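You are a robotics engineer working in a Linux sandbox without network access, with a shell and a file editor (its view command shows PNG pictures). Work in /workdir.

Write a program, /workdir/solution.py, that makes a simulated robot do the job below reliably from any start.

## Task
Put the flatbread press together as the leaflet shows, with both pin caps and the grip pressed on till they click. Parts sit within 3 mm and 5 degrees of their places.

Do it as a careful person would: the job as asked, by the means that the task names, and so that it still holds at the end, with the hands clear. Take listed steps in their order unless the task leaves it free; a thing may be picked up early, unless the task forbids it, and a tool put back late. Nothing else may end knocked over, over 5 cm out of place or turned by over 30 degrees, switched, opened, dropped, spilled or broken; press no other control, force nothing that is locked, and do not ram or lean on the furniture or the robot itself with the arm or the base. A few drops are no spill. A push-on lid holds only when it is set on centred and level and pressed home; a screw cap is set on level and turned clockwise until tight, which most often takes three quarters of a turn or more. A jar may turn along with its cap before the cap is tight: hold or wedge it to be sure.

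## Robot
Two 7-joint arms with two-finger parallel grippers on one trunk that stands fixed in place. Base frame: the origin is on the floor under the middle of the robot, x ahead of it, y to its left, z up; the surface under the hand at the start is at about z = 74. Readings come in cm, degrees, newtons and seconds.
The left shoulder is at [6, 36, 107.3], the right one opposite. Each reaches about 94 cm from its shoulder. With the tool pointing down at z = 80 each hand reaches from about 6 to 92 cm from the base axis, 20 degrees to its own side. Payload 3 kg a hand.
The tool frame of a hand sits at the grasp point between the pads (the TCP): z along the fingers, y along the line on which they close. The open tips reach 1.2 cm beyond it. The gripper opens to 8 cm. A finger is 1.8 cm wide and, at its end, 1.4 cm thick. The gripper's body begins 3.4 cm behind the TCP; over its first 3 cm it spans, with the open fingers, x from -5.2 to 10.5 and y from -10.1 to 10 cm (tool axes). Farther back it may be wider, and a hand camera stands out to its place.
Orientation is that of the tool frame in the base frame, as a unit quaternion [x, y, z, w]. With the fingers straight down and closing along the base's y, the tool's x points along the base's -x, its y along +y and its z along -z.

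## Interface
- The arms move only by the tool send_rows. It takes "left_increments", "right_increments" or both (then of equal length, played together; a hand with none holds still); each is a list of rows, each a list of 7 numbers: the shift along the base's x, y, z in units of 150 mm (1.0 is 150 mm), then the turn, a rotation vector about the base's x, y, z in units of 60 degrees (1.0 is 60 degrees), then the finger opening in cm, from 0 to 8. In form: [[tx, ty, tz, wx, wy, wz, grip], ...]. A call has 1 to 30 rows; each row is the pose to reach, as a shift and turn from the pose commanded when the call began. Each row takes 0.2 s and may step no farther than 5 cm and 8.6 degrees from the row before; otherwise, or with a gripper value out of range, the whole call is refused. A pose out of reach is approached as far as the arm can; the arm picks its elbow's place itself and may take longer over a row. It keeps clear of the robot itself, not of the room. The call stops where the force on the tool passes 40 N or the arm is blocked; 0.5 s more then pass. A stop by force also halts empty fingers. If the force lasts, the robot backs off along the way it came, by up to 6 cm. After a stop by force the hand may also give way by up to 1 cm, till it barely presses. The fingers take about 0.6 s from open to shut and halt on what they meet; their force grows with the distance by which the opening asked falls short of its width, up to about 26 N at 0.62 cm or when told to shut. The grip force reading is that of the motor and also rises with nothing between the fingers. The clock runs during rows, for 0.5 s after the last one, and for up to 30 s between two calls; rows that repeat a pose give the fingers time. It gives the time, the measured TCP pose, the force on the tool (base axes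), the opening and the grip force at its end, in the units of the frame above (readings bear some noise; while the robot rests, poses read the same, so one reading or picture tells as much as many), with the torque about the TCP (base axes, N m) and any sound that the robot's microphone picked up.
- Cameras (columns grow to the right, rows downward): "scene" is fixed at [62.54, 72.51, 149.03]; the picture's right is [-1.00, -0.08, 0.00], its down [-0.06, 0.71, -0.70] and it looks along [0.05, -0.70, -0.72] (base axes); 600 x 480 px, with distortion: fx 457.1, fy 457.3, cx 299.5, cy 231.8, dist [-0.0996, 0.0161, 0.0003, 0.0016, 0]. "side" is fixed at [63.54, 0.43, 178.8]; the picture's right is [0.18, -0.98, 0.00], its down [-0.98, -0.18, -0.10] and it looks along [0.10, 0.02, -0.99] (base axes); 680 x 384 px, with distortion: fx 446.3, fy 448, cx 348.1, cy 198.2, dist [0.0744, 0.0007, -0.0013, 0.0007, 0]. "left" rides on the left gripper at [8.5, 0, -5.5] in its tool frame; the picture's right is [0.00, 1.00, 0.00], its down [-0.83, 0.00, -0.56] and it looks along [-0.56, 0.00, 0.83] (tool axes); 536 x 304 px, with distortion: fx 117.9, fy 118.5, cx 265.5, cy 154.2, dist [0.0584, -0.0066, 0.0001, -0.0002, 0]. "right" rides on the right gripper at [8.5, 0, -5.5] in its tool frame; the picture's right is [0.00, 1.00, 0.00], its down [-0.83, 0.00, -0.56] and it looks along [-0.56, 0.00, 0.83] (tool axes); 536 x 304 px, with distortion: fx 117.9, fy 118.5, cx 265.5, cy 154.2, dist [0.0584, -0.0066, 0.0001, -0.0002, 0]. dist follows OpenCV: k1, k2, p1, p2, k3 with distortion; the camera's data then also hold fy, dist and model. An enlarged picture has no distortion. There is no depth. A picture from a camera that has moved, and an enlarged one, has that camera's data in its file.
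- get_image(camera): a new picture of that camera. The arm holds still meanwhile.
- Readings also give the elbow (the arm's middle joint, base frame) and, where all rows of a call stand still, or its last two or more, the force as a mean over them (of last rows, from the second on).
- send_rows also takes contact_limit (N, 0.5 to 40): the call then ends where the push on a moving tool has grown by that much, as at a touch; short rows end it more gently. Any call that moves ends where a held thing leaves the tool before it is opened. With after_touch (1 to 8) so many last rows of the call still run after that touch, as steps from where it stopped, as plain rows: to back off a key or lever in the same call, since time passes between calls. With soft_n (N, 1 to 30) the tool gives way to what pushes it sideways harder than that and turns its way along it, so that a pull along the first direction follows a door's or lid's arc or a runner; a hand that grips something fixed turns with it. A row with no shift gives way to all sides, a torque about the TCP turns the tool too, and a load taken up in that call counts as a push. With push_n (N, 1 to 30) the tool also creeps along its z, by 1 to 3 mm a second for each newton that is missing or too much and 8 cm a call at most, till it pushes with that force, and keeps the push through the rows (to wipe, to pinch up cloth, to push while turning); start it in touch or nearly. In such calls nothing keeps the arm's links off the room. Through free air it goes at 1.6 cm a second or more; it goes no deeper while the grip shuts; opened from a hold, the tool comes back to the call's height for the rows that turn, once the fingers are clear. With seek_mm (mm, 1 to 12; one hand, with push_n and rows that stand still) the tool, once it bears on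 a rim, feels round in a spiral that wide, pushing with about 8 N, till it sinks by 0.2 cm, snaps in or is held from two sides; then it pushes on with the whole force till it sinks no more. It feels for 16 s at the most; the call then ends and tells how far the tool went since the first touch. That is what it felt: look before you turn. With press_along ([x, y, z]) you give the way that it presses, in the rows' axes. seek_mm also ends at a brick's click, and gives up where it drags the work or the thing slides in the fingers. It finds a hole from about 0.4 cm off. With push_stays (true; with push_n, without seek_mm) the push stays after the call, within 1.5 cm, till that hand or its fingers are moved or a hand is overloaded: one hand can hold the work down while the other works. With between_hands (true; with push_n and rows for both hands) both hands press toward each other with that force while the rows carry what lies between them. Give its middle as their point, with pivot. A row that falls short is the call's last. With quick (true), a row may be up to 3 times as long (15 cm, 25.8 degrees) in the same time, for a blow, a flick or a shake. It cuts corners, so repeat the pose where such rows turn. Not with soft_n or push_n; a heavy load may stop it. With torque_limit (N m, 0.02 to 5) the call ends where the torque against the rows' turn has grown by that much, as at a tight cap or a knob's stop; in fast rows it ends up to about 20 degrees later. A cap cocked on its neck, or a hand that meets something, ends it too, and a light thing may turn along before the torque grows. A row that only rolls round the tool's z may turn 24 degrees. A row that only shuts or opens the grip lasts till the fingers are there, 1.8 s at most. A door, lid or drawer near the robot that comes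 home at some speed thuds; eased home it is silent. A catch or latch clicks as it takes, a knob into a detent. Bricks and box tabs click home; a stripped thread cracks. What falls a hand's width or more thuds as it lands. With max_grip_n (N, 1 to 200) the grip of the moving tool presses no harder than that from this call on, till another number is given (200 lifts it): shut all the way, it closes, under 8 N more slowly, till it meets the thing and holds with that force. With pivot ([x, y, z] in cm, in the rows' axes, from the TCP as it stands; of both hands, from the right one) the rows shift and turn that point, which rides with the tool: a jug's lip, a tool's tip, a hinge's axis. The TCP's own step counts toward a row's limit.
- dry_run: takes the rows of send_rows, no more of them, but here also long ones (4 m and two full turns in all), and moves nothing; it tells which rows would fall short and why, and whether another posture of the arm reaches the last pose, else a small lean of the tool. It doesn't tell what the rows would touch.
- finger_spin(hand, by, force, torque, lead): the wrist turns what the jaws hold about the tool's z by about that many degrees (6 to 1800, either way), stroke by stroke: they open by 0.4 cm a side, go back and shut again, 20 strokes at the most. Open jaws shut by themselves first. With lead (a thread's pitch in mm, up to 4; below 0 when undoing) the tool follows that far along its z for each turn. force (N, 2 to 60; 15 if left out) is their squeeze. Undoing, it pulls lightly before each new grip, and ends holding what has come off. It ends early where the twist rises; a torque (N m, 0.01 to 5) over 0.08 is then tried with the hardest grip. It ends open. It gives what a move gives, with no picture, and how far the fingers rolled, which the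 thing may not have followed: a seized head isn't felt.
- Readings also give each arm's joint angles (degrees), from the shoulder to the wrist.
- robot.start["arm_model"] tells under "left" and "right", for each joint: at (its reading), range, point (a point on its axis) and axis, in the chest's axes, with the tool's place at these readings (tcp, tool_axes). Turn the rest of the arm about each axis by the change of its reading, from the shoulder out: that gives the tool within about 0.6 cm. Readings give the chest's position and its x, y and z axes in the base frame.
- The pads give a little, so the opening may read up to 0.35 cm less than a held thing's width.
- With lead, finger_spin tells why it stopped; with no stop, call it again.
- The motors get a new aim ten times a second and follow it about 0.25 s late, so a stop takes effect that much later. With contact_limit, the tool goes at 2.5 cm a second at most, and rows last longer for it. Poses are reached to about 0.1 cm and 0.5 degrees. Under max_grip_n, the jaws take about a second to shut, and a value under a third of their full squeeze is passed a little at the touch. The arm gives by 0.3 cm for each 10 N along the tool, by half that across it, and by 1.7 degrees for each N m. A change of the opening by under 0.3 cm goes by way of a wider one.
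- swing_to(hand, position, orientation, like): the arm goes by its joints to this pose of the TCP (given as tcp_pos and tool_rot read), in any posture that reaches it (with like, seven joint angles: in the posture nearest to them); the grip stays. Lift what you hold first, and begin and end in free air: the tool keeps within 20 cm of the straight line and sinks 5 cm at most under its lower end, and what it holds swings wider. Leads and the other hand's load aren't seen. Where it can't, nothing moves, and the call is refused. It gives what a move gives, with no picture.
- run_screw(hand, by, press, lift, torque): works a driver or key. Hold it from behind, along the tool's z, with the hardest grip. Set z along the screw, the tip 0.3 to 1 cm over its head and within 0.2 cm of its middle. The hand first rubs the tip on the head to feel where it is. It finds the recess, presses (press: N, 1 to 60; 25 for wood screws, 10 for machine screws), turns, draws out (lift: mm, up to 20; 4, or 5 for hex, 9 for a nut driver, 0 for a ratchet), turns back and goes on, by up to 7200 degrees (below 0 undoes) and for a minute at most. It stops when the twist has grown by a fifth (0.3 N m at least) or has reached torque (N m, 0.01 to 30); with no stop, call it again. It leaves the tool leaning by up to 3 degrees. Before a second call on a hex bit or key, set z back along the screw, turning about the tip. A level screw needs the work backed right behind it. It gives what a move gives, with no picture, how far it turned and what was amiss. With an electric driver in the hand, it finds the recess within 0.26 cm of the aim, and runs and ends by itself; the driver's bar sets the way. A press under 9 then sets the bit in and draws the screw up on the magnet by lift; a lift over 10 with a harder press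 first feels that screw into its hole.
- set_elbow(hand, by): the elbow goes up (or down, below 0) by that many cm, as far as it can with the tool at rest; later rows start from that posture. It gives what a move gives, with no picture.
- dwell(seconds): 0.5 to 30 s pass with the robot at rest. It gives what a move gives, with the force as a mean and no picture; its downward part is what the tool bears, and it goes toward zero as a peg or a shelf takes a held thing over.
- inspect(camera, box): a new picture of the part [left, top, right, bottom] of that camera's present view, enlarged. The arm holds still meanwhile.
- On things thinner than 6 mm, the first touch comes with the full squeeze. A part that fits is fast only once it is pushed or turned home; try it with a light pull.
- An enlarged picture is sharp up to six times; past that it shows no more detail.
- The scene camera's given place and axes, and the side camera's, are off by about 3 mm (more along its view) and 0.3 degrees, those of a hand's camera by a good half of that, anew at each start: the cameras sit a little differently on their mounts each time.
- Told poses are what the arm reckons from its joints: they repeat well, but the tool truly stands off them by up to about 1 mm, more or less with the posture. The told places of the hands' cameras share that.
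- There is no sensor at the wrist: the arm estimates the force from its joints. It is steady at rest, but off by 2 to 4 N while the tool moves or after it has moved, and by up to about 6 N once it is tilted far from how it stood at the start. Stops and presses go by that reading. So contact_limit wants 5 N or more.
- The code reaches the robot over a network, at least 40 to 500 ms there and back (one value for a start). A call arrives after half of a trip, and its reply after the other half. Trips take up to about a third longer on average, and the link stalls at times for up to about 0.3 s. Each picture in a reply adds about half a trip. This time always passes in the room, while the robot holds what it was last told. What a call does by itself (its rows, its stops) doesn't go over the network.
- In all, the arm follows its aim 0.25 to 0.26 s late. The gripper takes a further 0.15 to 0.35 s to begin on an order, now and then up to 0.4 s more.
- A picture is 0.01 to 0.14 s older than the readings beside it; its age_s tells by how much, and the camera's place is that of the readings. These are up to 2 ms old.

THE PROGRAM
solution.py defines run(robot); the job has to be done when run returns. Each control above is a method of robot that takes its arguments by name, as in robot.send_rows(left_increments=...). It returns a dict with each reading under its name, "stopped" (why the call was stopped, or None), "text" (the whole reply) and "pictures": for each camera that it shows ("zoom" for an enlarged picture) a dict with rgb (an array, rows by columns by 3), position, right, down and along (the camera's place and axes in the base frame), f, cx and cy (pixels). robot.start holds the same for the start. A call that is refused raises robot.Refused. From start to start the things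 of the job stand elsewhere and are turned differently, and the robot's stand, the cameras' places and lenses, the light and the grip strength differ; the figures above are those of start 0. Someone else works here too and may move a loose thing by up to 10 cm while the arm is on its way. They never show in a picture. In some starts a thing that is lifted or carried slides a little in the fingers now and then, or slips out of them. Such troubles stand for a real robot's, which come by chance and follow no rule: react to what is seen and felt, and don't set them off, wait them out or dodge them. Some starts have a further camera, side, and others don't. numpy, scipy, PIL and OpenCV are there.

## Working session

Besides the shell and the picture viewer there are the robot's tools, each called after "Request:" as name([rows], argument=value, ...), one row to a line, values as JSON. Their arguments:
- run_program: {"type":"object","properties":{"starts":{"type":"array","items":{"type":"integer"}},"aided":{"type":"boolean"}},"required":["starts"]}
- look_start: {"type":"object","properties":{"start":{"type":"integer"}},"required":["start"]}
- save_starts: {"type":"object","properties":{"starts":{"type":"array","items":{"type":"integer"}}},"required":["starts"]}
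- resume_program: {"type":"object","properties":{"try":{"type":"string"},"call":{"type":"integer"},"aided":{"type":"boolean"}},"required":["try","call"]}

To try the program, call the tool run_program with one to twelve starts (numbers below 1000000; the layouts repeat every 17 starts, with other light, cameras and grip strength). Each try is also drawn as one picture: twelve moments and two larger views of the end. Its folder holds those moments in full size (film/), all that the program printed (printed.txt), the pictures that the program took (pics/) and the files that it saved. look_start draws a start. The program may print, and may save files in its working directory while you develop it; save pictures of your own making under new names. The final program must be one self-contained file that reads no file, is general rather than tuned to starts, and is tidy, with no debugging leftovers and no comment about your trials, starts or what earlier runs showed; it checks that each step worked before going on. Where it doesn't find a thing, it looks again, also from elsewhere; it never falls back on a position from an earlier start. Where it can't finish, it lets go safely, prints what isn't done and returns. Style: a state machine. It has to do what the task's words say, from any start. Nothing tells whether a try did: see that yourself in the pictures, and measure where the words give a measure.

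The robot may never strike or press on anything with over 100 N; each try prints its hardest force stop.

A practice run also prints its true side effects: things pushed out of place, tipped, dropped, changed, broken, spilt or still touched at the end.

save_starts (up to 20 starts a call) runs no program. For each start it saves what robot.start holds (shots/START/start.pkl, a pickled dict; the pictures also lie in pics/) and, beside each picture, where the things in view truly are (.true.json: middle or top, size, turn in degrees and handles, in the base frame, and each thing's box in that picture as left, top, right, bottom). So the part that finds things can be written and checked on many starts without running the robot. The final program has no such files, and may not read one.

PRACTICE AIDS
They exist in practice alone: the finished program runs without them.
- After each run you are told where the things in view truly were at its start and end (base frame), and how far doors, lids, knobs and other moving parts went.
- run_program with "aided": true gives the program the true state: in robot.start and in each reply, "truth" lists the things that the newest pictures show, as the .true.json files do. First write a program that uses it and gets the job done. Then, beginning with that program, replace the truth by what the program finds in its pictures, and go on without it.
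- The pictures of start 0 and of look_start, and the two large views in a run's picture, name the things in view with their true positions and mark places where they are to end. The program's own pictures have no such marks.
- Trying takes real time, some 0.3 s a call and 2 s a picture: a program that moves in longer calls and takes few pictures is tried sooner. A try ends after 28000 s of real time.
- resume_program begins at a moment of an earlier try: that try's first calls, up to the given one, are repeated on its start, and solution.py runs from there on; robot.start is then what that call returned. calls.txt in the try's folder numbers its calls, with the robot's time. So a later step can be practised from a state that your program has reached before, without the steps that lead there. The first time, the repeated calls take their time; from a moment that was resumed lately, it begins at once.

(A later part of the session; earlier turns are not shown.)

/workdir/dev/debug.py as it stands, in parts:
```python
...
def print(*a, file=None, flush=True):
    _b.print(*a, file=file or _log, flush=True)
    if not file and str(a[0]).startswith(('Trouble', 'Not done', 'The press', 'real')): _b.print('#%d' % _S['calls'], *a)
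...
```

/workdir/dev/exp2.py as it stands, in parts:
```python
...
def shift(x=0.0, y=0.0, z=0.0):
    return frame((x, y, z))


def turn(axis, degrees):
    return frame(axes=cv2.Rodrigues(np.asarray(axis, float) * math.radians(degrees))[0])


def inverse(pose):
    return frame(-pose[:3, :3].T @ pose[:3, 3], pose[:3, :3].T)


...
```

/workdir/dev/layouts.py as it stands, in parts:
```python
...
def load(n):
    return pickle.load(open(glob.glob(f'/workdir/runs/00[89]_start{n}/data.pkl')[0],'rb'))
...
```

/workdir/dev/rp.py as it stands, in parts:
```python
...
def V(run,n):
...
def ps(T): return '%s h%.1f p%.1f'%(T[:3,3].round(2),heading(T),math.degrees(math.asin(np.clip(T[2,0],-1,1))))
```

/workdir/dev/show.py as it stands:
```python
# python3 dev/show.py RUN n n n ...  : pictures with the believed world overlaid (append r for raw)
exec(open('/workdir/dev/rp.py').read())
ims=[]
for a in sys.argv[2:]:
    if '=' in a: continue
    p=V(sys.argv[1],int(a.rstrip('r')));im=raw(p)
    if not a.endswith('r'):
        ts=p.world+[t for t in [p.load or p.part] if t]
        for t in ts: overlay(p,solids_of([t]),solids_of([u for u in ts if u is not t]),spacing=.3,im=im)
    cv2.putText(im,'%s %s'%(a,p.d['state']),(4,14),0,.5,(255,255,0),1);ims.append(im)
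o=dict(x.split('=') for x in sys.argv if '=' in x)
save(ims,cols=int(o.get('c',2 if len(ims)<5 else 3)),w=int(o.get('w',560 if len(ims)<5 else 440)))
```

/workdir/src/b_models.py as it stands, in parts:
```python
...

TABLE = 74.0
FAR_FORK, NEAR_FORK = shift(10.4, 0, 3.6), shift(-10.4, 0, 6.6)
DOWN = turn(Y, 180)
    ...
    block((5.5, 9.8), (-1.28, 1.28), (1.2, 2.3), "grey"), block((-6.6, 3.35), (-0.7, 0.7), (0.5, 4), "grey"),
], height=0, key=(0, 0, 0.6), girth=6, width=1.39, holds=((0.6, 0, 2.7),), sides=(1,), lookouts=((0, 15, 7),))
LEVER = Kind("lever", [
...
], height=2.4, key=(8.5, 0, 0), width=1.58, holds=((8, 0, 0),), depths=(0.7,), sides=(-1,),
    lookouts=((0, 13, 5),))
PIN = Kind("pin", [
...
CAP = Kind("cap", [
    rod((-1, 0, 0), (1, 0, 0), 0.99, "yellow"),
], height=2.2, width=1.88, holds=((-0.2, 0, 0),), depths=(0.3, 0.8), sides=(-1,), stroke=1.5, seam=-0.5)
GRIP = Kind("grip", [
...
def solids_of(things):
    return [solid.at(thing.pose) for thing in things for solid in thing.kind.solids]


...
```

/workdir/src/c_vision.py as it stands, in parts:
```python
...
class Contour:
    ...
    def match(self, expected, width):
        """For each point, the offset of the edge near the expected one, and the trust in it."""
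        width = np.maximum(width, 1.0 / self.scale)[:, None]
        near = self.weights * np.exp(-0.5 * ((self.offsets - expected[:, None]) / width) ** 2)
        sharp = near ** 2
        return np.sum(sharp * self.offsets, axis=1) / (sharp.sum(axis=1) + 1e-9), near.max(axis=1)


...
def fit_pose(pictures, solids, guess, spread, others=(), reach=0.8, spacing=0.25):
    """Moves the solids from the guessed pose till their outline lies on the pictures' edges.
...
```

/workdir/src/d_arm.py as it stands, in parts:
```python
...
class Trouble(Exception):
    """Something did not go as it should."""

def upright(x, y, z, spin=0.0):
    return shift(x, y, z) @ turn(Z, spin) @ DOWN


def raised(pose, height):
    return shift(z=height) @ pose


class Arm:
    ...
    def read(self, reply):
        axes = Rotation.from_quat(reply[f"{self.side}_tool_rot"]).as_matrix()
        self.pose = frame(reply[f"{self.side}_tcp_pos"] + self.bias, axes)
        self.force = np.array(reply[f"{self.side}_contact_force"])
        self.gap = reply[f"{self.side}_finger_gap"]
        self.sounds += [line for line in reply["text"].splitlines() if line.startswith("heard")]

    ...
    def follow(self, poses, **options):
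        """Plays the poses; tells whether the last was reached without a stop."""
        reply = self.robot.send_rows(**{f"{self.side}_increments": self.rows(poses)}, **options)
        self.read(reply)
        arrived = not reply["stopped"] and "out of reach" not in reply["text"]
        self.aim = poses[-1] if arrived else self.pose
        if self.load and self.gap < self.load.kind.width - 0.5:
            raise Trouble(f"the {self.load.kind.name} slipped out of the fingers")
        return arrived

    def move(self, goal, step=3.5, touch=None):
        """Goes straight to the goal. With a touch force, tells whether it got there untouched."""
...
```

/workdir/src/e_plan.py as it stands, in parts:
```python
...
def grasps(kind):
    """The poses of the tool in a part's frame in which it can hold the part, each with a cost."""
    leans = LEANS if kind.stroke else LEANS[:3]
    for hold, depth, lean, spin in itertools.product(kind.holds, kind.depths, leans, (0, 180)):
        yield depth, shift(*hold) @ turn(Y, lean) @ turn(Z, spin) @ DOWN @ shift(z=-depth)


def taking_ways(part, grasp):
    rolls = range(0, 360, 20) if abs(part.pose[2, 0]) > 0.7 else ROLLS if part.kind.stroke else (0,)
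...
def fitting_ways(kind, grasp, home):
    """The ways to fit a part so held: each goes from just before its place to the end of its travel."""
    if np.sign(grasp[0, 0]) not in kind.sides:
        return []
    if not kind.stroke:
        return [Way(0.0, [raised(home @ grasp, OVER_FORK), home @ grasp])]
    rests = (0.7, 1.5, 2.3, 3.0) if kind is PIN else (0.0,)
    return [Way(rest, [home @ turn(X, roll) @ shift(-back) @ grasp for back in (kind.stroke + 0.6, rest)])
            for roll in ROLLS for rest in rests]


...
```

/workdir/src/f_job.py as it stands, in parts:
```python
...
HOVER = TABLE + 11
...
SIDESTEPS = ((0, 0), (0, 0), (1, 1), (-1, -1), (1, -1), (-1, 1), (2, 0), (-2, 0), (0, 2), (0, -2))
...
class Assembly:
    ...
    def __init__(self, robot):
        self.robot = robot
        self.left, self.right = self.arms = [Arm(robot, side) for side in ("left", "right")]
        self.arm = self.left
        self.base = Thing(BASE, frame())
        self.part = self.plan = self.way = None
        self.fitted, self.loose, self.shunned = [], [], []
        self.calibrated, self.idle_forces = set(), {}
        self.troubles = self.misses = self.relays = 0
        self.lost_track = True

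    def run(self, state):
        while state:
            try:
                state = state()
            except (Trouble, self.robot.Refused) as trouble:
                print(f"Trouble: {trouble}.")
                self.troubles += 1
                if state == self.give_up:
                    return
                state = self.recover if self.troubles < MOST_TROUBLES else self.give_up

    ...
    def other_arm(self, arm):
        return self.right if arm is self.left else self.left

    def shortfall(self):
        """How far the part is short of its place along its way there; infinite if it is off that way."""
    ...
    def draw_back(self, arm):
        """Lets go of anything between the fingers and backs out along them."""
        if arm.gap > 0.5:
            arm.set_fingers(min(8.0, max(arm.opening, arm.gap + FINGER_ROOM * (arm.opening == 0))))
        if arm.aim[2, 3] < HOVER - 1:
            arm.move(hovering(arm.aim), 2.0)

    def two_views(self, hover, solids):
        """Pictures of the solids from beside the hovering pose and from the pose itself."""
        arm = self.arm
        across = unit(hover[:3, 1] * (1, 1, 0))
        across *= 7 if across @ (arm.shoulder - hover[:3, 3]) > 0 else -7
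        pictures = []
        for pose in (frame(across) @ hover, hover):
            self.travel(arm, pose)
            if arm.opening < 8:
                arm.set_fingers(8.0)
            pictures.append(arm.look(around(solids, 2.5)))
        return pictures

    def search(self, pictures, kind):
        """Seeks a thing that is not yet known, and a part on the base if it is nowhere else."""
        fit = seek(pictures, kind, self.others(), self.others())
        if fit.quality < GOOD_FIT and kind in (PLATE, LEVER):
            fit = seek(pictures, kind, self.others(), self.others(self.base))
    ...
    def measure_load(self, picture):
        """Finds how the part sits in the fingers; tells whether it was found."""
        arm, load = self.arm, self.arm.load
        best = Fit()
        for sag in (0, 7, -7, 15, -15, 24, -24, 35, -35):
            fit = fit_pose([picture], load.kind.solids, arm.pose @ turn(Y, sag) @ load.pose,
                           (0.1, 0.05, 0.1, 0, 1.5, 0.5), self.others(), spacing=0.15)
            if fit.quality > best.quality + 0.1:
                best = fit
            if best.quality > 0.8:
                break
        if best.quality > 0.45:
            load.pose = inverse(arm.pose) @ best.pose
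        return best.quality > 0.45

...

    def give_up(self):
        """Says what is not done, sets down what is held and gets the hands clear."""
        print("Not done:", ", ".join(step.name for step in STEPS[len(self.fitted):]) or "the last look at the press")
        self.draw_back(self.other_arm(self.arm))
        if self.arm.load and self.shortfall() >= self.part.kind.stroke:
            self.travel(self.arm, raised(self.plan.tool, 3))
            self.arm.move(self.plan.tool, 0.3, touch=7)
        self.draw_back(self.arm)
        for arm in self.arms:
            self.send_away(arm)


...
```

Request:
run_program(starts=[0,5,9,10], aided=true)

```text
start 0: the program ran to its end; ended at 482 s after 271 calls; force stops 0; side effects: none; picture: runs/019_start0/film.png
truly, at the start (base frame, cm): press plate middle [68.3, 33.1, 76.0], turned -96.0 degrees; press lever middle [79.2, -12.1, 77.0], turned -117.0 degrees; hinge pin middle [71.9, -21.9, 77.0], turned -123.0 degrees; hinge pin middle [65.2, -18.5, 77.0], turned -123.0 degrees; pin cap middle [83.2, 23.8, 76.6], turned 89.0 degrees; pin cap middle [83.3, 30.8, 76.6], turned 89.0 degrees; lever grip middle [81.1, -24.4, 77.0], turned -117.0 degrees; parts board middle [75.5, -18.7, 75.5], turned -117.0 degrees; press base middle [72.0, 8.5, 77.8], turned -90.0 degrees; cap rest middle [83.3, 27.3, 75.1], turned -91.0 degrees
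truly, at the end (base frame, cm): press plate middle [73.8, 8.5, 78.0], turned -90.0 degrees; press lever middle [71.5, 8.6, 80.6], turned -90.0 degrees; hinge pin middle [82.4, 8.3, 77.5], turned -180.0 degrees; hinge pin middle [61.6, 8.4, 80.5], turned 0.0 degrees; pin cap middle [61.6, 12.2, 80.5], turned 0.0 degrees; pin cap middle [82.4, 12.1, 77.5], turned 180.0 degrees; lever grip middle [82.0, 8.6, 80.6], turned -90.0 degrees; cap rest middle [83.4, 27.3, 75.1], turned -92.0 degrees; parts board middle [75.5, -18.7, 75.5], turned -117.0 degrees; press base middle [72.0, 8.5, 77.8], turned -90.0 degrees
#83 Trouble: the cap has shifted in the fingers.
#271 The press is put together.
#271 real 476s cpu 53s pictures 70

start 5: the program ran to its end; ended at 522 s after 270 calls; force stops 0; side effects: none; picture: runs/019_start5/film.png
truly, at the start (base frame, cm): press plate middle [67.6, 27.2, 76.0], turned -138.0 degrees; press lever middle [69.2, -17.2, 77.0], turned -85.0 degrees; hinge pin middle [68.3, -29.4, 77.0], turned -90.0 degrees; hinge pin middle [60.8, -30.1, 77.0], turned -90.0 degrees; pin cap middle [84.1, 23.8, 76.6], turned 91.0 degrees; pin cap middle [84.0, 30.8, 76.6], turned 91.0 degrees; lever grip middle [77.3, -26.5, 77.0], turned -85.0 degrees; parts board middle [69.6, -24.7, 75.5], turned -85.0 degrees; press base middle [72.0, 3.5, 77.8], turned -90.0 degrees
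truly, at the end (base frame, cm): press plate middle [73.7, 3.5, 78.0], turned -90.0 degrees; press lever middle [71.5, 3.6, 80.6], turned -90.0 degrees; hinge pin middle [61.6, 2.2, 80.6], turned -164.0 degrees; hinge pin middle [82.4, 3.4, 77.5], turned -2.0 degrees; pin cap middle [83.9, 23.8, 76.6], turned 0.0 degrees; pin cap middle [82.4, 7.2, 77.5], turned -180.0 degrees; lever grip middle [77.3, -26.5, 77.0], turned -85.0 degrees; parts board middle [69.6, -24.7, 75.5], turned -85.0 degrees; cap rest middle [83.8, 27.3, 75.1], turned -90.0 degrees; press base middle [72.0, 3.5, 77.8], turned -90.0 degrees
#42 Trouble: the plate slipped out of the fingers.
#69 Trouble: the plate slipped out of the fingers.
#230 Trouble: no cap lies where a hand can take it.
#242 Trouble: no cap lies where a hand can take it.
#254 Trouble: no cap lies where a hand can take it.
#266 Trouble: no cap lies where a hand can take it.
#266 Not done: lever's pin cap, grip
#270 real 533s cpu 153s pictures 87

start 9: the program ran to its end; ended at 411 s after 233 calls; force stops 0; side effects: none; picture: runs/019_start9/film.png
truly, at the start (base frame, cm): press plate middle [69.2, 30.1, 76.0], turned 6.0 degrees; press lever middle [74.1, -19.8, 77.0], turned -105.0 degrees; hinge pin middle [69.1, -31.0, 77.0], turned -110.0 degrees; hinge pin middle [61.8, -29.1, 77.0], turned -110.0 degrees; pin cap middle [83.5, 13.8, 76.6], turned 84.0 degrees; pin cap middle [84.3, 20.7, 76.6], turned 84.0 degrees; lever grip middle [78.6, -31.4, 77.0], turned -105.0 degrees; parts board middle [72.0, -27.0, 75.5], turned -105.0 degrees; press base middle [72.0, -1.5, 77.8], turned -90.0 degrees; cap rest middle [83.9, 17.3, 75.1], turned -96.0 degrees
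truly, at the end (base frame, cm): press plate middle [73.8, -1.5, 78.0], turned -90.0 degrees; press lever middle [71.5, -1.5, 80.6], turned -90.0 degrees; hinge pin middle [61.6, -1.7, 80.5], turned 0.0 degrees; hinge pin middle [82.4, -1.7, 77.5], turned -180.0 degrees; pin cap middle [61.6, 2.1, 80.5], turned 180.0 degrees; pin cap middle [82.4, 2.1, 77.5], turned -180.0 degrees; lever grip middle [82.0, -1.5, 80.6], turned -90.0 degrees; parts board middle [72.0, -27.0, 75.5], turned -105.0 degrees; cap rest middle [84.2, 17.2, 75.1], turned -96.0 degrees
#154 Trouble: no cap lies where a hand can take it.
#233 The press is put together.
#233 real 445s cpu 75s pictures 67

start 10: the program ran to its end; ended at 418 s after 250 calls; force stops 0; side effects: none; picture: runs/019_start10/film.png
truly, at the start (base frame, cm): press plate middle [67.6, 39.0, 76.0], turned 71.0 degrees; press lever middle [74.5, -5.6, 77.0], turned -90.0 degrees; hinge pin middle [72.5, -17.6, 77.0], turned -96.0 degrees; hinge pin middle [65.0, -17.5, 77.0], turned -96.0 degrees; pin cap middle [85.4, 33.2, 76.6], turned 87.0 degrees; pin cap middle [85.8, 40.2, 76.6], turned 87.0 degrees; lever grip middle [81.8, -15.6, 77.0], turned -90.0 degrees; press base middle [72.0, 13.5, 77.8], turned -90.0 degrees; parts board middle [74.3, -13.1, 75.5], turned -90.0 degrees; cap rest middle [85.6, 36.7, 75.1], turned -93.0 degrees
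truly, at the end (base frame, cm): press plate middle [73.8, 13.5, 78.0], turned -90.0 degrees; press lever middle [71.6, 13.4, 80.6], turned -90.0 degrees; hinge pin middle [61.6, 13.3, 80.5], turned -176.0 degrees; hinge pin middle [82.4, 13.3, 77.5], turned -2.0 degrees; pin cap middle [82.4, 17.1, 77.5], turned -180.0 degrees; pin cap middle [61.6, 17.1, 80.5], turned 0.0 degrees; lever grip middle [82.1, 13.4, 80.6], turned -90.0 degrees; cap rest middle [85.7, 36.6, 75.1], turned -94.0 degrees; press base middle [72.0, 13.5, 77.8], turned -90.0 degrees; parts board middle [74.3, -13.1, 75.5], turned -90.0 degrees
#250 The press is put together.
#250 real 452s cpu 57s pictures 64
```

```bash
cd /workdir && grep -B16 -A5 "Trouble" runs/019_start0/log.txt | cut -c1-130; echo ======; sed -n '13,62p' runs/019_start5/log.txt | grep -v "seek.*\(cap\|pin\|grip\|lever\|board\|leaf\)" | cut -c1-170; grep "seek.*\(leaflet\| cap\)" runs/019_start5/log.txt | head -9| cut -c1-130;  echo =====; grep "seek.*\(leaflet\| cap\)" runs/019_start9/log.txt | cut -c1-130; for s in 0 9 10; do grep -A12 true_up runs/019_start$s/log.txt | cut -c1-130; done
```

```text
      #63 r [82.1, 3.96, 78.45] F [-0.5, -2.1, -1.0] gap 1.89 25.9 
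[128s #63] release 
[132s #66] check 
    part v23 q0.91/106 pin [82.4   4.26 77.45] h88.3 p-2.6 ERR [ 0.1   0.11 -0.3 ] (-176.0,89)
    press v23 q0.99/223 [71.98  8.63 74.  ] h-0.5 p-0.0 ERR [-0.02  0.13  0.05] (-90.0,0)
The plate's pin is in place.
[137s #71] approach 
    part v25 q0.94/66 cap [83.29 31.05 76.54] h-90.2 p-0.3 ERR [-0.01  0.25 -0.06] (89.0,90) mouth 0.18/0.01
[148s #76] pick left cost 1.5 lean [ 0. -8.] spin -90
      #78 l [83.29, 31.17, 77.33] F [-0.3, -0.5, 0.0] gap 3.26 0.1 
      #79 l [83.33, 31.2, 77.46] gap 1.91 26.2
      #80 l [83.29, 31.24, 80.93] gap 1.91 25.8
[158s #80] carry 
    load v26 q0.76/25 off [ 0.04 -0.    0.03] h0.0 p-0.1 ERR [-0.04  0.27  0.02] (-176.0,90)
    load v27 q0.78/32 off [-0.01 -0.01  0.03] h0.0 p-7.3 ERR [0.02 0.33 0.11] (175.0,90)
    press v27 q0.80/397 [72.02  8.75 74.  ] h0.8 p-0.0 ERR [0.02 0.25 0.05] (-90.0,0)
Trouble: the cap has shifted in the fingers.
[161s #83] recover 
[164s #85] carry 
    load v28 q0.77/33 off [ 0.   -0.01  0.03] h0.0 p-7.4 ERR [0.01 0.33 0.04] (175.0,90)
    load v29 q0.77/32 off [ 0.01 -0.01  0.02] h0.0 p-7.5 ERR [-0.02  0.34  0.08] (115.0,97)
    press v29 q0.79/414 [72.02  8.76 74.  ] h0.8 p-0.0 ERR [0.02 0.26 0.05] (-90.0,0)
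======
[12s #16] approach 
    part v10 q0.97/293 plate [66.37 28.59 73.96] h-48.6 p-0.5 ERR [-0.05  0.08 -0.05] (-138.0,0)
[49s #21] pick left cost 10.1 lean [-0.  1.] spin -49
      #23 l [66.9, 28.05, 76.7] F [1.4, 1.0, 1.3] gap 2.76 0.0 
      #24 l [66.9, 28.05, 76.71] gap 1.39 40.0
      #25 l [66.81, 28.11, 80.1] gap 1.39 39.6
[58s #25] carry 
    load v11 q0.91/407 off [-0.06  0.   -0.07] h-0.3 p-0.4 ERR [ 0.02  0.01 -0.08] (-139.0,1)
[58s #26] lay_down 
      #28 l [65.18, 27.93, 76.83] F [1.4, 0.4, -4.3] gap 1.39 40.3 
[67s #30] approach 
    part v13 q0.99/306 plate [64.51 28.03 73.91] h0.3 p0.5 ERR [-0.06  0.13 -0.08] (-90.0,0)
[77s #36] pick left cost 0.2 lean [ 0. -0.] spin -180
      #38 l [65.1, 27.93, 76.67] F [0.6, -0.4, 0.9] gap 2.81 0.1 
      #39 l [65.09, 27.94, 76.68] gap 1.39 39.9
      #40 l [65.08, 28.05, 80.09] gap 1.39 39.9
[86s #40] carry 
    load v14 q0.99/387 off [ 0.02  0.01 -0.05] h-0.2 p-0.2 ERR [-0.07  0.08 -0.01] (-90.0,0)
      #42 l [72.44, 18.51, 88.41] F [0.1, 1.1, 1.8] gap 0.0 29.5 ['stopped in row 6 (left hand): the held thing left the tool; the commanded pose is now the measured one'
Trouble: the plate slipped out of the fingers.
[89s #42] recover 
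[92s #45] survey 
    seek v19 base q0.93 [71.91  3.47 74.  ] h0.1 p-0.0 ERR [-0.09 -0.03  0.05] (-90.0,0)
    seek v19 plate q1.00 [66.54 24.96 74.03] h0.1 p-1.0 ERR [-0.07 -0.    0.  ] (-90.0,0)
[108s #57] approach 
    part v22 q0.99/306 plate [66.65 25.1  73.9 ] h0.4 p0.5 ERR [-0.02  0.1  -0.09] (-90.0,0)
[147s #63] pick left cost 0.2 lean [ 0. -0.] spin -180
      #65 l [67.26, 25.08, 76.51] F [0.0, 0.3, 1.1] gap 2.76 0.1 
      #66 l [67.27, 25.09, 76.54] gap 1.39 40.1
      #67 l [67.18, 25.05, 80.09] gap 1.39 39.6
[156s #67] carry 
    load v23 q0.99/381 off [-0.02  0.01  0.1 ] h-0.2 p0.1 ERR [-0.09  0.02 -0.03] (-90.0,0)
Trouble: the plate slipped out of the fingers.
[158s #69] recover 
      #70 r [57.01, -43.03, 88.08] F [-1.5, -0.8, 0.4] gap 8.0 0.0 ['stopped in row 1 (left hand): the held thing left the tool; the commanded pose is now the measured on
[161s #72] survey 
    seek v28 base q0.94 [71.92  3.47 74.  ] h0.1 p-0.0 ERR [-0.08 -0.03  0.05] (-90.0,0)
    seek v4 leaflet q0.94 [88.95  5.62 74.  ] h2.1 p-0.0 ERR [-0.4  -0.12 -0.  ] (-87.0,0)
    seek v8 leaflet q0.98 [89.13  5.72 74.  ] h3.3 p0.0 ERR [-0.24  0.17  0.  ] (-87.0,0)
    seek v7 cap q1.00 [84.03 23.74 76.5 ] h86.3 p-4.9 ERR [-0.07 -0.06 -0.1 ] (91.0,90)
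    seek v7 cap q0.99 [83.92 30.81 76.48] h-87.4 p-3.8 ERR [-0.08  0.01 -0.12] (91.0,90)
    seek v7 cap rest q0.96 [84.2  27.29 74.  ] h1.3 p-0.0 ERR [ 0.2  -0.01 -0.05] (-89.0,0)
    seek v17 leaflet q0.94 [88.96  5.64 74.  ] h2.2 p-0.0 ERR [-0.4  -0.09 -0.  ] (-87.0,0)
    seek v20 leaflet q0.98 [89.14  5.71 74.  ] h3.3 p0.0 ERR [-0.22  0.17  0.  ] (-87.0,0)
    seek v19 cap q0.99 [84.01 23.75 76.49] h87.5 p-4.1 ERR [-0.09 -0.05 -0.11] (91.0,90)
    seek v19 cap q0.99 [83.93 30.87 76.43] h93.1 p4.5 ERR [-0.07  0.07 -0.17] (91.0,90)
=====
    seek v4 leaflet q1.00 [93.65 -7.51 74.  ] h1.6 p0.0 ERR [-0.1  -0.24  0.  ] (-88.0,0)
    seek v8 leaflet q1.00 [93.44 -7.38 74.  ] h2.0 p0.0 ERR [-0.32 -0.05  0.  ] (-88.0,0)
    seek v7 cap q0.98 [83.53 13.75 76.36] h-97.5 p0.8 ERR [ 0.03 -0.05 -0.24] (84.0,90)
    seek v7 cap q1.00 [84.24 20.69 76.39] h-98.8 p3.9 ERR [-0.06 -0.01 -0.21] (84.0,90)
    seek v7 cap rest q0.97 [83.99 17.21 74.  ] h173.0 p0.0 ERR [ 0.09 -0.09 -0.05] (-96.0,0)
    seek v47 leaflet q1.00 [93.43 -7.38 74.  ] h2.0 p0.0 ERR [-0.33 -0.04  0.  ] (-88.0,0)
    seek v50 leaflet q1.00 [93.57 -7.5  74.  ] h1.6 p0.0 ERR [-0.19 -0.23  0.  ] (-88.0,0)
    seek v49 cap q0.99 [83.72 13.63 76.4 ] h82.5 p-2.1 ERR [ 0.02 -0.07 -0.2 ] (174.0,90)
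    seek v49 cap rest q0.96 [84.21 17.12 74.  ] h-6.8 p-0.0 ERR [ 0.11 -0.08 -0.05] (-96.0,0)
    seek v57 cap q0.68 [61.6   2.18 80.52] h90.2 p1.0 ERR [ 0.   -0.02  0.02] (180.0,90)
[452s #255] true_up 
    press v68 q0.95/325 [72.    8.69 74.  ] h0.1 p-0.0 ERR [0.   0.19 0.05] (-90.0,0)
    hinged v68 q0.99/620 plate [-0.   -0.02  2.  ] h-0.0 p-0.0 ERR [-0.05  0.17  0.  ] (-90.0,0)
    hinged v68 q0.97/390 lever [-10.4    0.01   6.6 ] h0.4 p-0.0 ERR [0.05 0.17 0.  ] (-90.0,90)
      #262 l [73.67, 8.67, 80.16] F [-1.2, 2.1, 0.4] gap 4.34 0.1 
    press v70 q0.94/307 [72.01  8.68 74.  ] h0.2 p-0.0 ERR [0.01 0.18 0.05] (-90.0,0)
    hinged v70 q0.99/620 plate [-0.   -0.01  2.  ] h-0.0 p-0.0 ERR [-0.05  0.17  0.  ] (-90.0,0)
    hinged v70 q0.97/391 lever [-10.39   0.06   6.6 ] h0.1 p-0.0 ERR [0.06 0.15 0.  ] (-90.0,90)
The press is put together.
real 476s cpu 53s pictures 70
[400s #227] true_up 
    press v67 q0.93/342 [71.94 -1.38 74.  ] h0.0 p-0.0 ERR [-0.06  0.12  0.05] (-90.0,0)
    hinged v67 q0.93/607 plate [ 0.  -0.1  2. ] h-0.3 p0.0 ERR [-0.11  0.01  0.  ] (-90.0,0)
    hinged v67 q0.95/334 lever [-10.4   -0.13   6.6 ] h0.0 p-0.0 ERR [-0.01 -0.01  0.  ] (-90.0,90)
The press is put together.
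real 445s cpu 75s pictures 67
[406s #244] true_up 
    press v64 q0.93/428 [71.92 13.56 74.  ] h0.1 p-0.0 ERR [-0.08  0.06  0.05] (-90.0,0)
    hinged v64 q0.98/620 plate [0.   0.02 2.  ] h0.3 p-0.0 ERR [-0.13  0.09  0.  ] (-90.0,0)
    hinged v64 q0.96/393 lever [-10.4   -0.03   6.6 ] h-0.3 p-0.0 ERR [-0.13  0.07  0.  ] (-90.0,90)
The press is put together.
real 452s cpu 57s pictures 64
```

```bash
cd /workdir && cat > dev/stats.py <<'EOF'
import sys,re,glob,collections,numpy as np
np.set_printoptions(precision=2,suppress=True)
D=collections.defaultdict(list)
for r in sys.argv[1:]:
  for f in glob.glob(f'/workdir/runs/{r}*/log.txt'):
    kind=state=''
    for l in open(f):
        if l[0]=='[': state=l.split()[2]
        m=re.match(r'\s+(part|load|press|hinged) v\d+ q([\d.]+)/(\d+) (\w*).*ERR \[(.*?)\]',l)
        if m:
            if m[1]=='part': kind=m[4]
            D[m[1],state,kind].append([float(m[2]),int(m[3])]+[float(x) for x in m[5].split()])
for k,v in sorted(D.items()):
    v=np.array(v);print(*k,len(v),'q',np.percentile(v[:,0],[0,50]),'n',np.percentile(v[:,1],[0,50]).round(),'med',np.median(v[:,2:],0),'max',np.abs(v[:,2:]).max(0))
EOF
python3 dev/stats.py 019; grep -h -A8 "pick left" runs/019*/log.txt | grep "gap \(1.9\|1.8\|2.1\)" | grep " 7[67]\.[0-9]*\] gap" | cut -c1-70
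```

```text
hinged carry grip 3 q [0.71 0.88] n [365. 382.] med [0.02 0.11 0.  ] max [0.04 0.12 0.  ]
hinged true_up grip 8 q [0.93 0.97] n [334. 500.] med [-0.05  0.12  0.  ] max [0.13 0.17 0.  ]
load carry cap 16 q [0.71 0.77] n [25. 34.] med [0.   0.11 0.01] max [0.04 0.34 0.11]
load carry grip 11 q [0.74 0.96] n [ 88. 108.] med [-0.08  0.07 -0.1 ] max [0.12 0.22 0.22]
load carry lever 8 q [0.71 0.86] n [192. 232.] med [-0.03  0.04 -0.11] max [0.09 0.07 0.19]
load carry pin 16 q [0.85 0.99] n [52. 89.] med [-0.01  0.18 -0.13] max [0.07 0.25 0.2 ]
load carry plate 11 q [0.91 0.99] n [321. 372.] med [-0.03  0.08 -0.07] max [0.09 0.18 0.16]
load line_up cap 7 q [0.75 0.79] n [33. 34.] med [0.   0.02 0.01] max [0.06 0.35 0.11]
load line_up grip 3 q [0.95 0.98] n [109. 109.] med [-0.04  0.09 -0.13] max [0.12 0.15 0.2 ]
load line_up lever 9 q [0.82 0.94] n [200. 237.] med [-0.03  0.04 -0.15] max [0.06 0.1  0.21]
load line_up pin 8 q [0.86 1.  ] n [57. 78.] med [-0.03  0.15 -0.08] max [0.08 0.22 0.24]
load line_up plate 9 q [0.99 0.99] n [366. 382.] med [ 0.01  0.07 -0.05] max [0.07 0.22 0.14]
part approach cap 7 q [0.91 0.93] n [58. 66.] med [ 0.04  0.09 -0.05] max [0.09 0.25 0.09]
part approach grip 5 q [0.91 0.95] n [152. 159.] med [ 0.    0.15 -0.12] max [0.07 0.19 0.17]
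part approach lever 4 q [0.8  0.89] n [201. 205.] med [-0.04  0.04 -0.12] max [0.07 0.07 0.16]
part approach pin 8 q [0.86 0.92] n [170. 188.] med [-0.01  0.09 -0.09] max [0.09 0.15 0.17]
part approach plate 7 q [0.97 0.99] n [293. 304.] med [-0.03  0.1  -0.07] max [0.1  0.23 0.15]
part check cap 7 q [0.68 0.99] n [74. 78.] med [-0.01  0.03  0.04] max [0.07 0.18 0.06]
part check grip 3 q [0.94 0.96] n [158. 162.] med [-0.01  0.02 -0.14] max [0.07 0.15 0.18]
part check lever 4 q [0.84 0.89] n [166. 172.] med [ 0.    0.04 -0.18] max [0.05 0.07 0.22]
part check pin 8 q [0.89 0.95] n [100. 110.] med [-0.03  0.05 -0.03] max [0.24 0.11 0.52]
part check plate 4 q [1. 1.] n [281. 284.] med [ 0.    0.1  -0.06] max [0.09 0.19 0.12]
press carry cap 8 q [0.79 0.9 ] n [207. 320.] med [0.02 0.07 0.05] max [0.07 0.26 0.05]
press carry grip 3 q [0.87 0.9 ] n [272. 306.] med [0.03 0.03 0.05] max [0.07 0.18 0.05]
press carry lever 4 q [0.87 0.9 ] n [279. 337.] med [-0.01 -0.02  0.05] max [0.03 0.14 0.05]
press carry pin 8 q [0.85 0.91] n [ 69. 178.] med [-0.01  0.06  0.05] max [0.09 0.15 0.05]
press carry plate 4 q [0.95 0.96] n [453. 460.] med [0.03 0.15 0.05] max [0.1  0.31 0.05]
press check cap 7 q [0.86 0.91] n [181. 250.] med [-0.01  0.08  0.05] max [0.05 0.26 0.05]
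press check grip 3 q [0.87 0.95] n [201. 224.] med [0.01 0.07 0.05] max [0.06 0.24 0.05]
press check lever 4 q [0.85 0.91] n [399. 476.] med [-0.01  0.02  0.05] max [0.02 0.11 0.05]
press check pin 8 q [0.83 0.95] n [205. 248.] med [-0.02  0.08  0.05] max [0.08 0.25 0.05]
press check plate 4 q [0.9  0.93] n [345. 349.] med [-0.01  0.12  0.05] max [0.04 0.24 0.05]
press line_up cap 7 q [0.96 1.  ] n [68. 83.] med [0.   0.08 0.05] max [0.05 0.29 0.05]
press line_up grip 3 q [0.96 0.98] n [11. 13.] med [0.03 0.03 0.05] max [0.07 0.18 0.05]
press line_up lever 9 q [0.59 0.84] n [ 56. 114.] med [-0.02  0.13  0.05] max [0.12 0.22 0.05]
press line_up pin 8 q [0.81 0.9 ] n [38. 54.] med [-0.01  0.01  0.05] max [0.09 0.15 0.05]
press line_up plate 9 q [0.94 0.97] n [105. 124.] med [-0.02  0.11  0.05] max [0.04 0.21 0.05]
press true_up grip 4 q [0.93 0.94] n [307. 334.] med [-0.03  0.15  0.05] max [0.08 0.19 0.05]
      #79 l [83.33, 31.2, 77.46] gap 1.91 26.2
      #185 l [83.27, 24.16, 77.48] gap 1.91 25.9
      #50 l [64.89, -20.85, 77.23] gap 1.87 40.0
      #75 l [85.35, 33.42, 77.45] gap 1.9 40.4
      #160 l [85.72, 40.35, 77.5] gap 1.87 39.8
      #151 l [83.85, 31.13, 77.59] gap 1.89 39.7
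      #76 l [84.34, 20.91, 77.63] gap 1.9 31.9
      #174 l [83.63, 13.73, 77.56] gap 1.9 31.8
```

```bash
cd /workdir && python3 - <<'EOF'
s=open('src/b_models.py').read()
s=s.replace("TABLE = 74.0","TABLE = 73.9").replace("((0, 15, 7),)","((0, 14, 2),)").replace("((0, 13, 5),)","((0, 12, 1),)").replace("depths=(0.3, 0.8)","depths=(0.3, 0.9)")
open('src/b_models.py','w').write(s)
s=open('src/e_plan.py').read()
s=s.replace('''        yield depth, shift(*hold) @ turn(Y, lean) @ turn(Z, spin) @ DOWN @ shift(z=-depth)
''','''        yield depth, shift(*hold) @ turn(Y, lean) @ turn(Z, spin) @ DOWN @ shift(z=-depth)
    if kind is CAP:
        yield from ((0.5, upright(0, 0, 0.4, spin)) for spin in (-90, 90))
''')
s=s.replace("    if np.sign(grasp[0, 0]) not in kind.sides:","    if abs(grasp[1, 1]) < 0.9 or np.sign(grasp[0, 0]) not in kind.sides:")
open('src/e_plan.py','w').write(s)
s=open('src/d_arm.py').read()
s=s.replace('''        if self.load and self.gap < self.load.kind.width - 0.5:
            raise Trouble(f"the {self.load.kind.name} slipped out of the fingers")
''','''        if self.load and self.gap < self.load.kind.width - 0.5:
            name, self.load = self.load.kind.name, None
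            raise Slip(f"the {name} slipped out of the fingers")
''').replace('''def upright(''','''class Lost(Trouble):
    """A thing is no longer where it was thought to be."""


def upright(''').replace("raise Slip(","raise Lost(")
open('src/d_arm.py','w').write(s)
s=open('src/f_job.py').read()
import re
s=re.sub(r"            self.lost_track = True\n            raise Trouble\(","            raise Lost(",s)
s=s.replace("                self.troubles += 1\n","                self.troubles += 1\n                self.lost_track |= isinstance(trouble, Lost)\n")
old=s[s.index("        arm = self.arm\n        self.draw_back(self.other_arm(arm))\n        if arm.load and"):s.index("    def give_up")]
new='''        arm = self.arm
        arm.follow([arm.aim])
        self.draw_back(self.other_arm(arm))
        if not arm.load:
            self.draw_back(arm)
            return self.survey if self.lost_track else self.choose
        self.part.pose = arm.pose @ arm.load.pose
        if self.shortfall() < self.part.kind.stroke:
            return self.release
        arm.move(raised(arm.aim, max(HOVER - arm.aim[2, 3], 0)))
        if self.misses == len(SIDESTEPS):
            return self.lay_down
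        return self.survey if self.lost_track else self.carry

'''
s=s.replace(old,new)
s=s.replace('''            if fit.quality > best.quality + 0.1:
                best = fit
            if best.quality > 0.8:''','''            if fit.quality > best.quality + 0.15:
                best = fit
            if best.quality > 0.7:''')
open('src/f_job.py','w').write(s)
EOF
grep -n "lost_track" src/f_job.py; python3 dev/show.py 019_start0 26 27 28; cat > /tmp/a.py <<'EOF'
exec(open('/workdir/dev/rp.py').read())
for n in (26,27,28):
  p=V('019_start0',n);T=p.d['tool'];L=V('019_start0',26).d['load'][1];oth=solids_of(p.world)
  for sag in (0,7,-7,15,-15):
    f=fit_pose([p],CAP.solids,T@turn(Y,sag)@L,(.1,.05,.1,0,1.5,.5),oth,spacing=.15);print(n,sag,ps(inverse(T@L)@f.pose),np.round(f[1:],2))
EOF
python3 /tmp/a.py
```

```text
33:        self.lost_track = True
42:                self.lost_track |= isinstance(trouble, Lost)
238:                self.lost_track = False
508:            return self.survey if self.lost_track else self.choose
515:        return self.survey if self.lost_track else self.carry
26 0 [ 0.04 -0.    0.03] h0.0 p-0.1 [ 0.73 26.    0.18]
26 7 [-0.02 -0.    0.06] h0.0 p-7.0 [ 0.73 26.    0.18]
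26 -7 [ 0.08  0.   -0.01] h-0.0 p6.7 [ 0.73 26.    0.18]
26 15 [-0.11 -0.01  0.08] h0.0 p-15.2 [ 0.76 25.    0.2 ]
26 -15 [ 0.11  0.   -0.05] h-0.0 p14.3 [ 0.73 26.    0.18]
27 0 [ 0.04 -0.    0.01] h0.0 p-0.2 [ 0.63 34.    0.16]
27 7 [-0.02 -0.01  0.03] h0.0 p-7.3 [ 0.78 32.    0.2 ]
27 -7 [ 0.07 -0.01 -0.  ] h0.0 p6.9 [ 0.56 34.    0.11]
27 15 [-0.14 -0.02  0.11] h-0.0 p-14.5 [ 0.7  36.    0.26]
27 -15 [ 0.1  -0.01 -0.04] h-0.0 p14.6 [ 0.56 34.    0.11]
28 0 [ 0.08  0.   -0.02] h0.0 p-0.6 [ 0.7 34.   0.2]
28 7 [-0.01 -0.01  0.04] h0.0 p-7.3 [ 0.79 33.    0.2 ]
28 -7 [ 0.08 -0.   -0.  ] h-0.0 p6.8 [ 0.52 33.    0.11]
28 15 [-0.15 -0.02  0.14] h-0.0 p-13.9 [ 0.69 37.    0.2 ]
28 -15 [ 0.11  0.   -0.04] h-0.0 p14.3 [ 0.56 34.    0.11]
```

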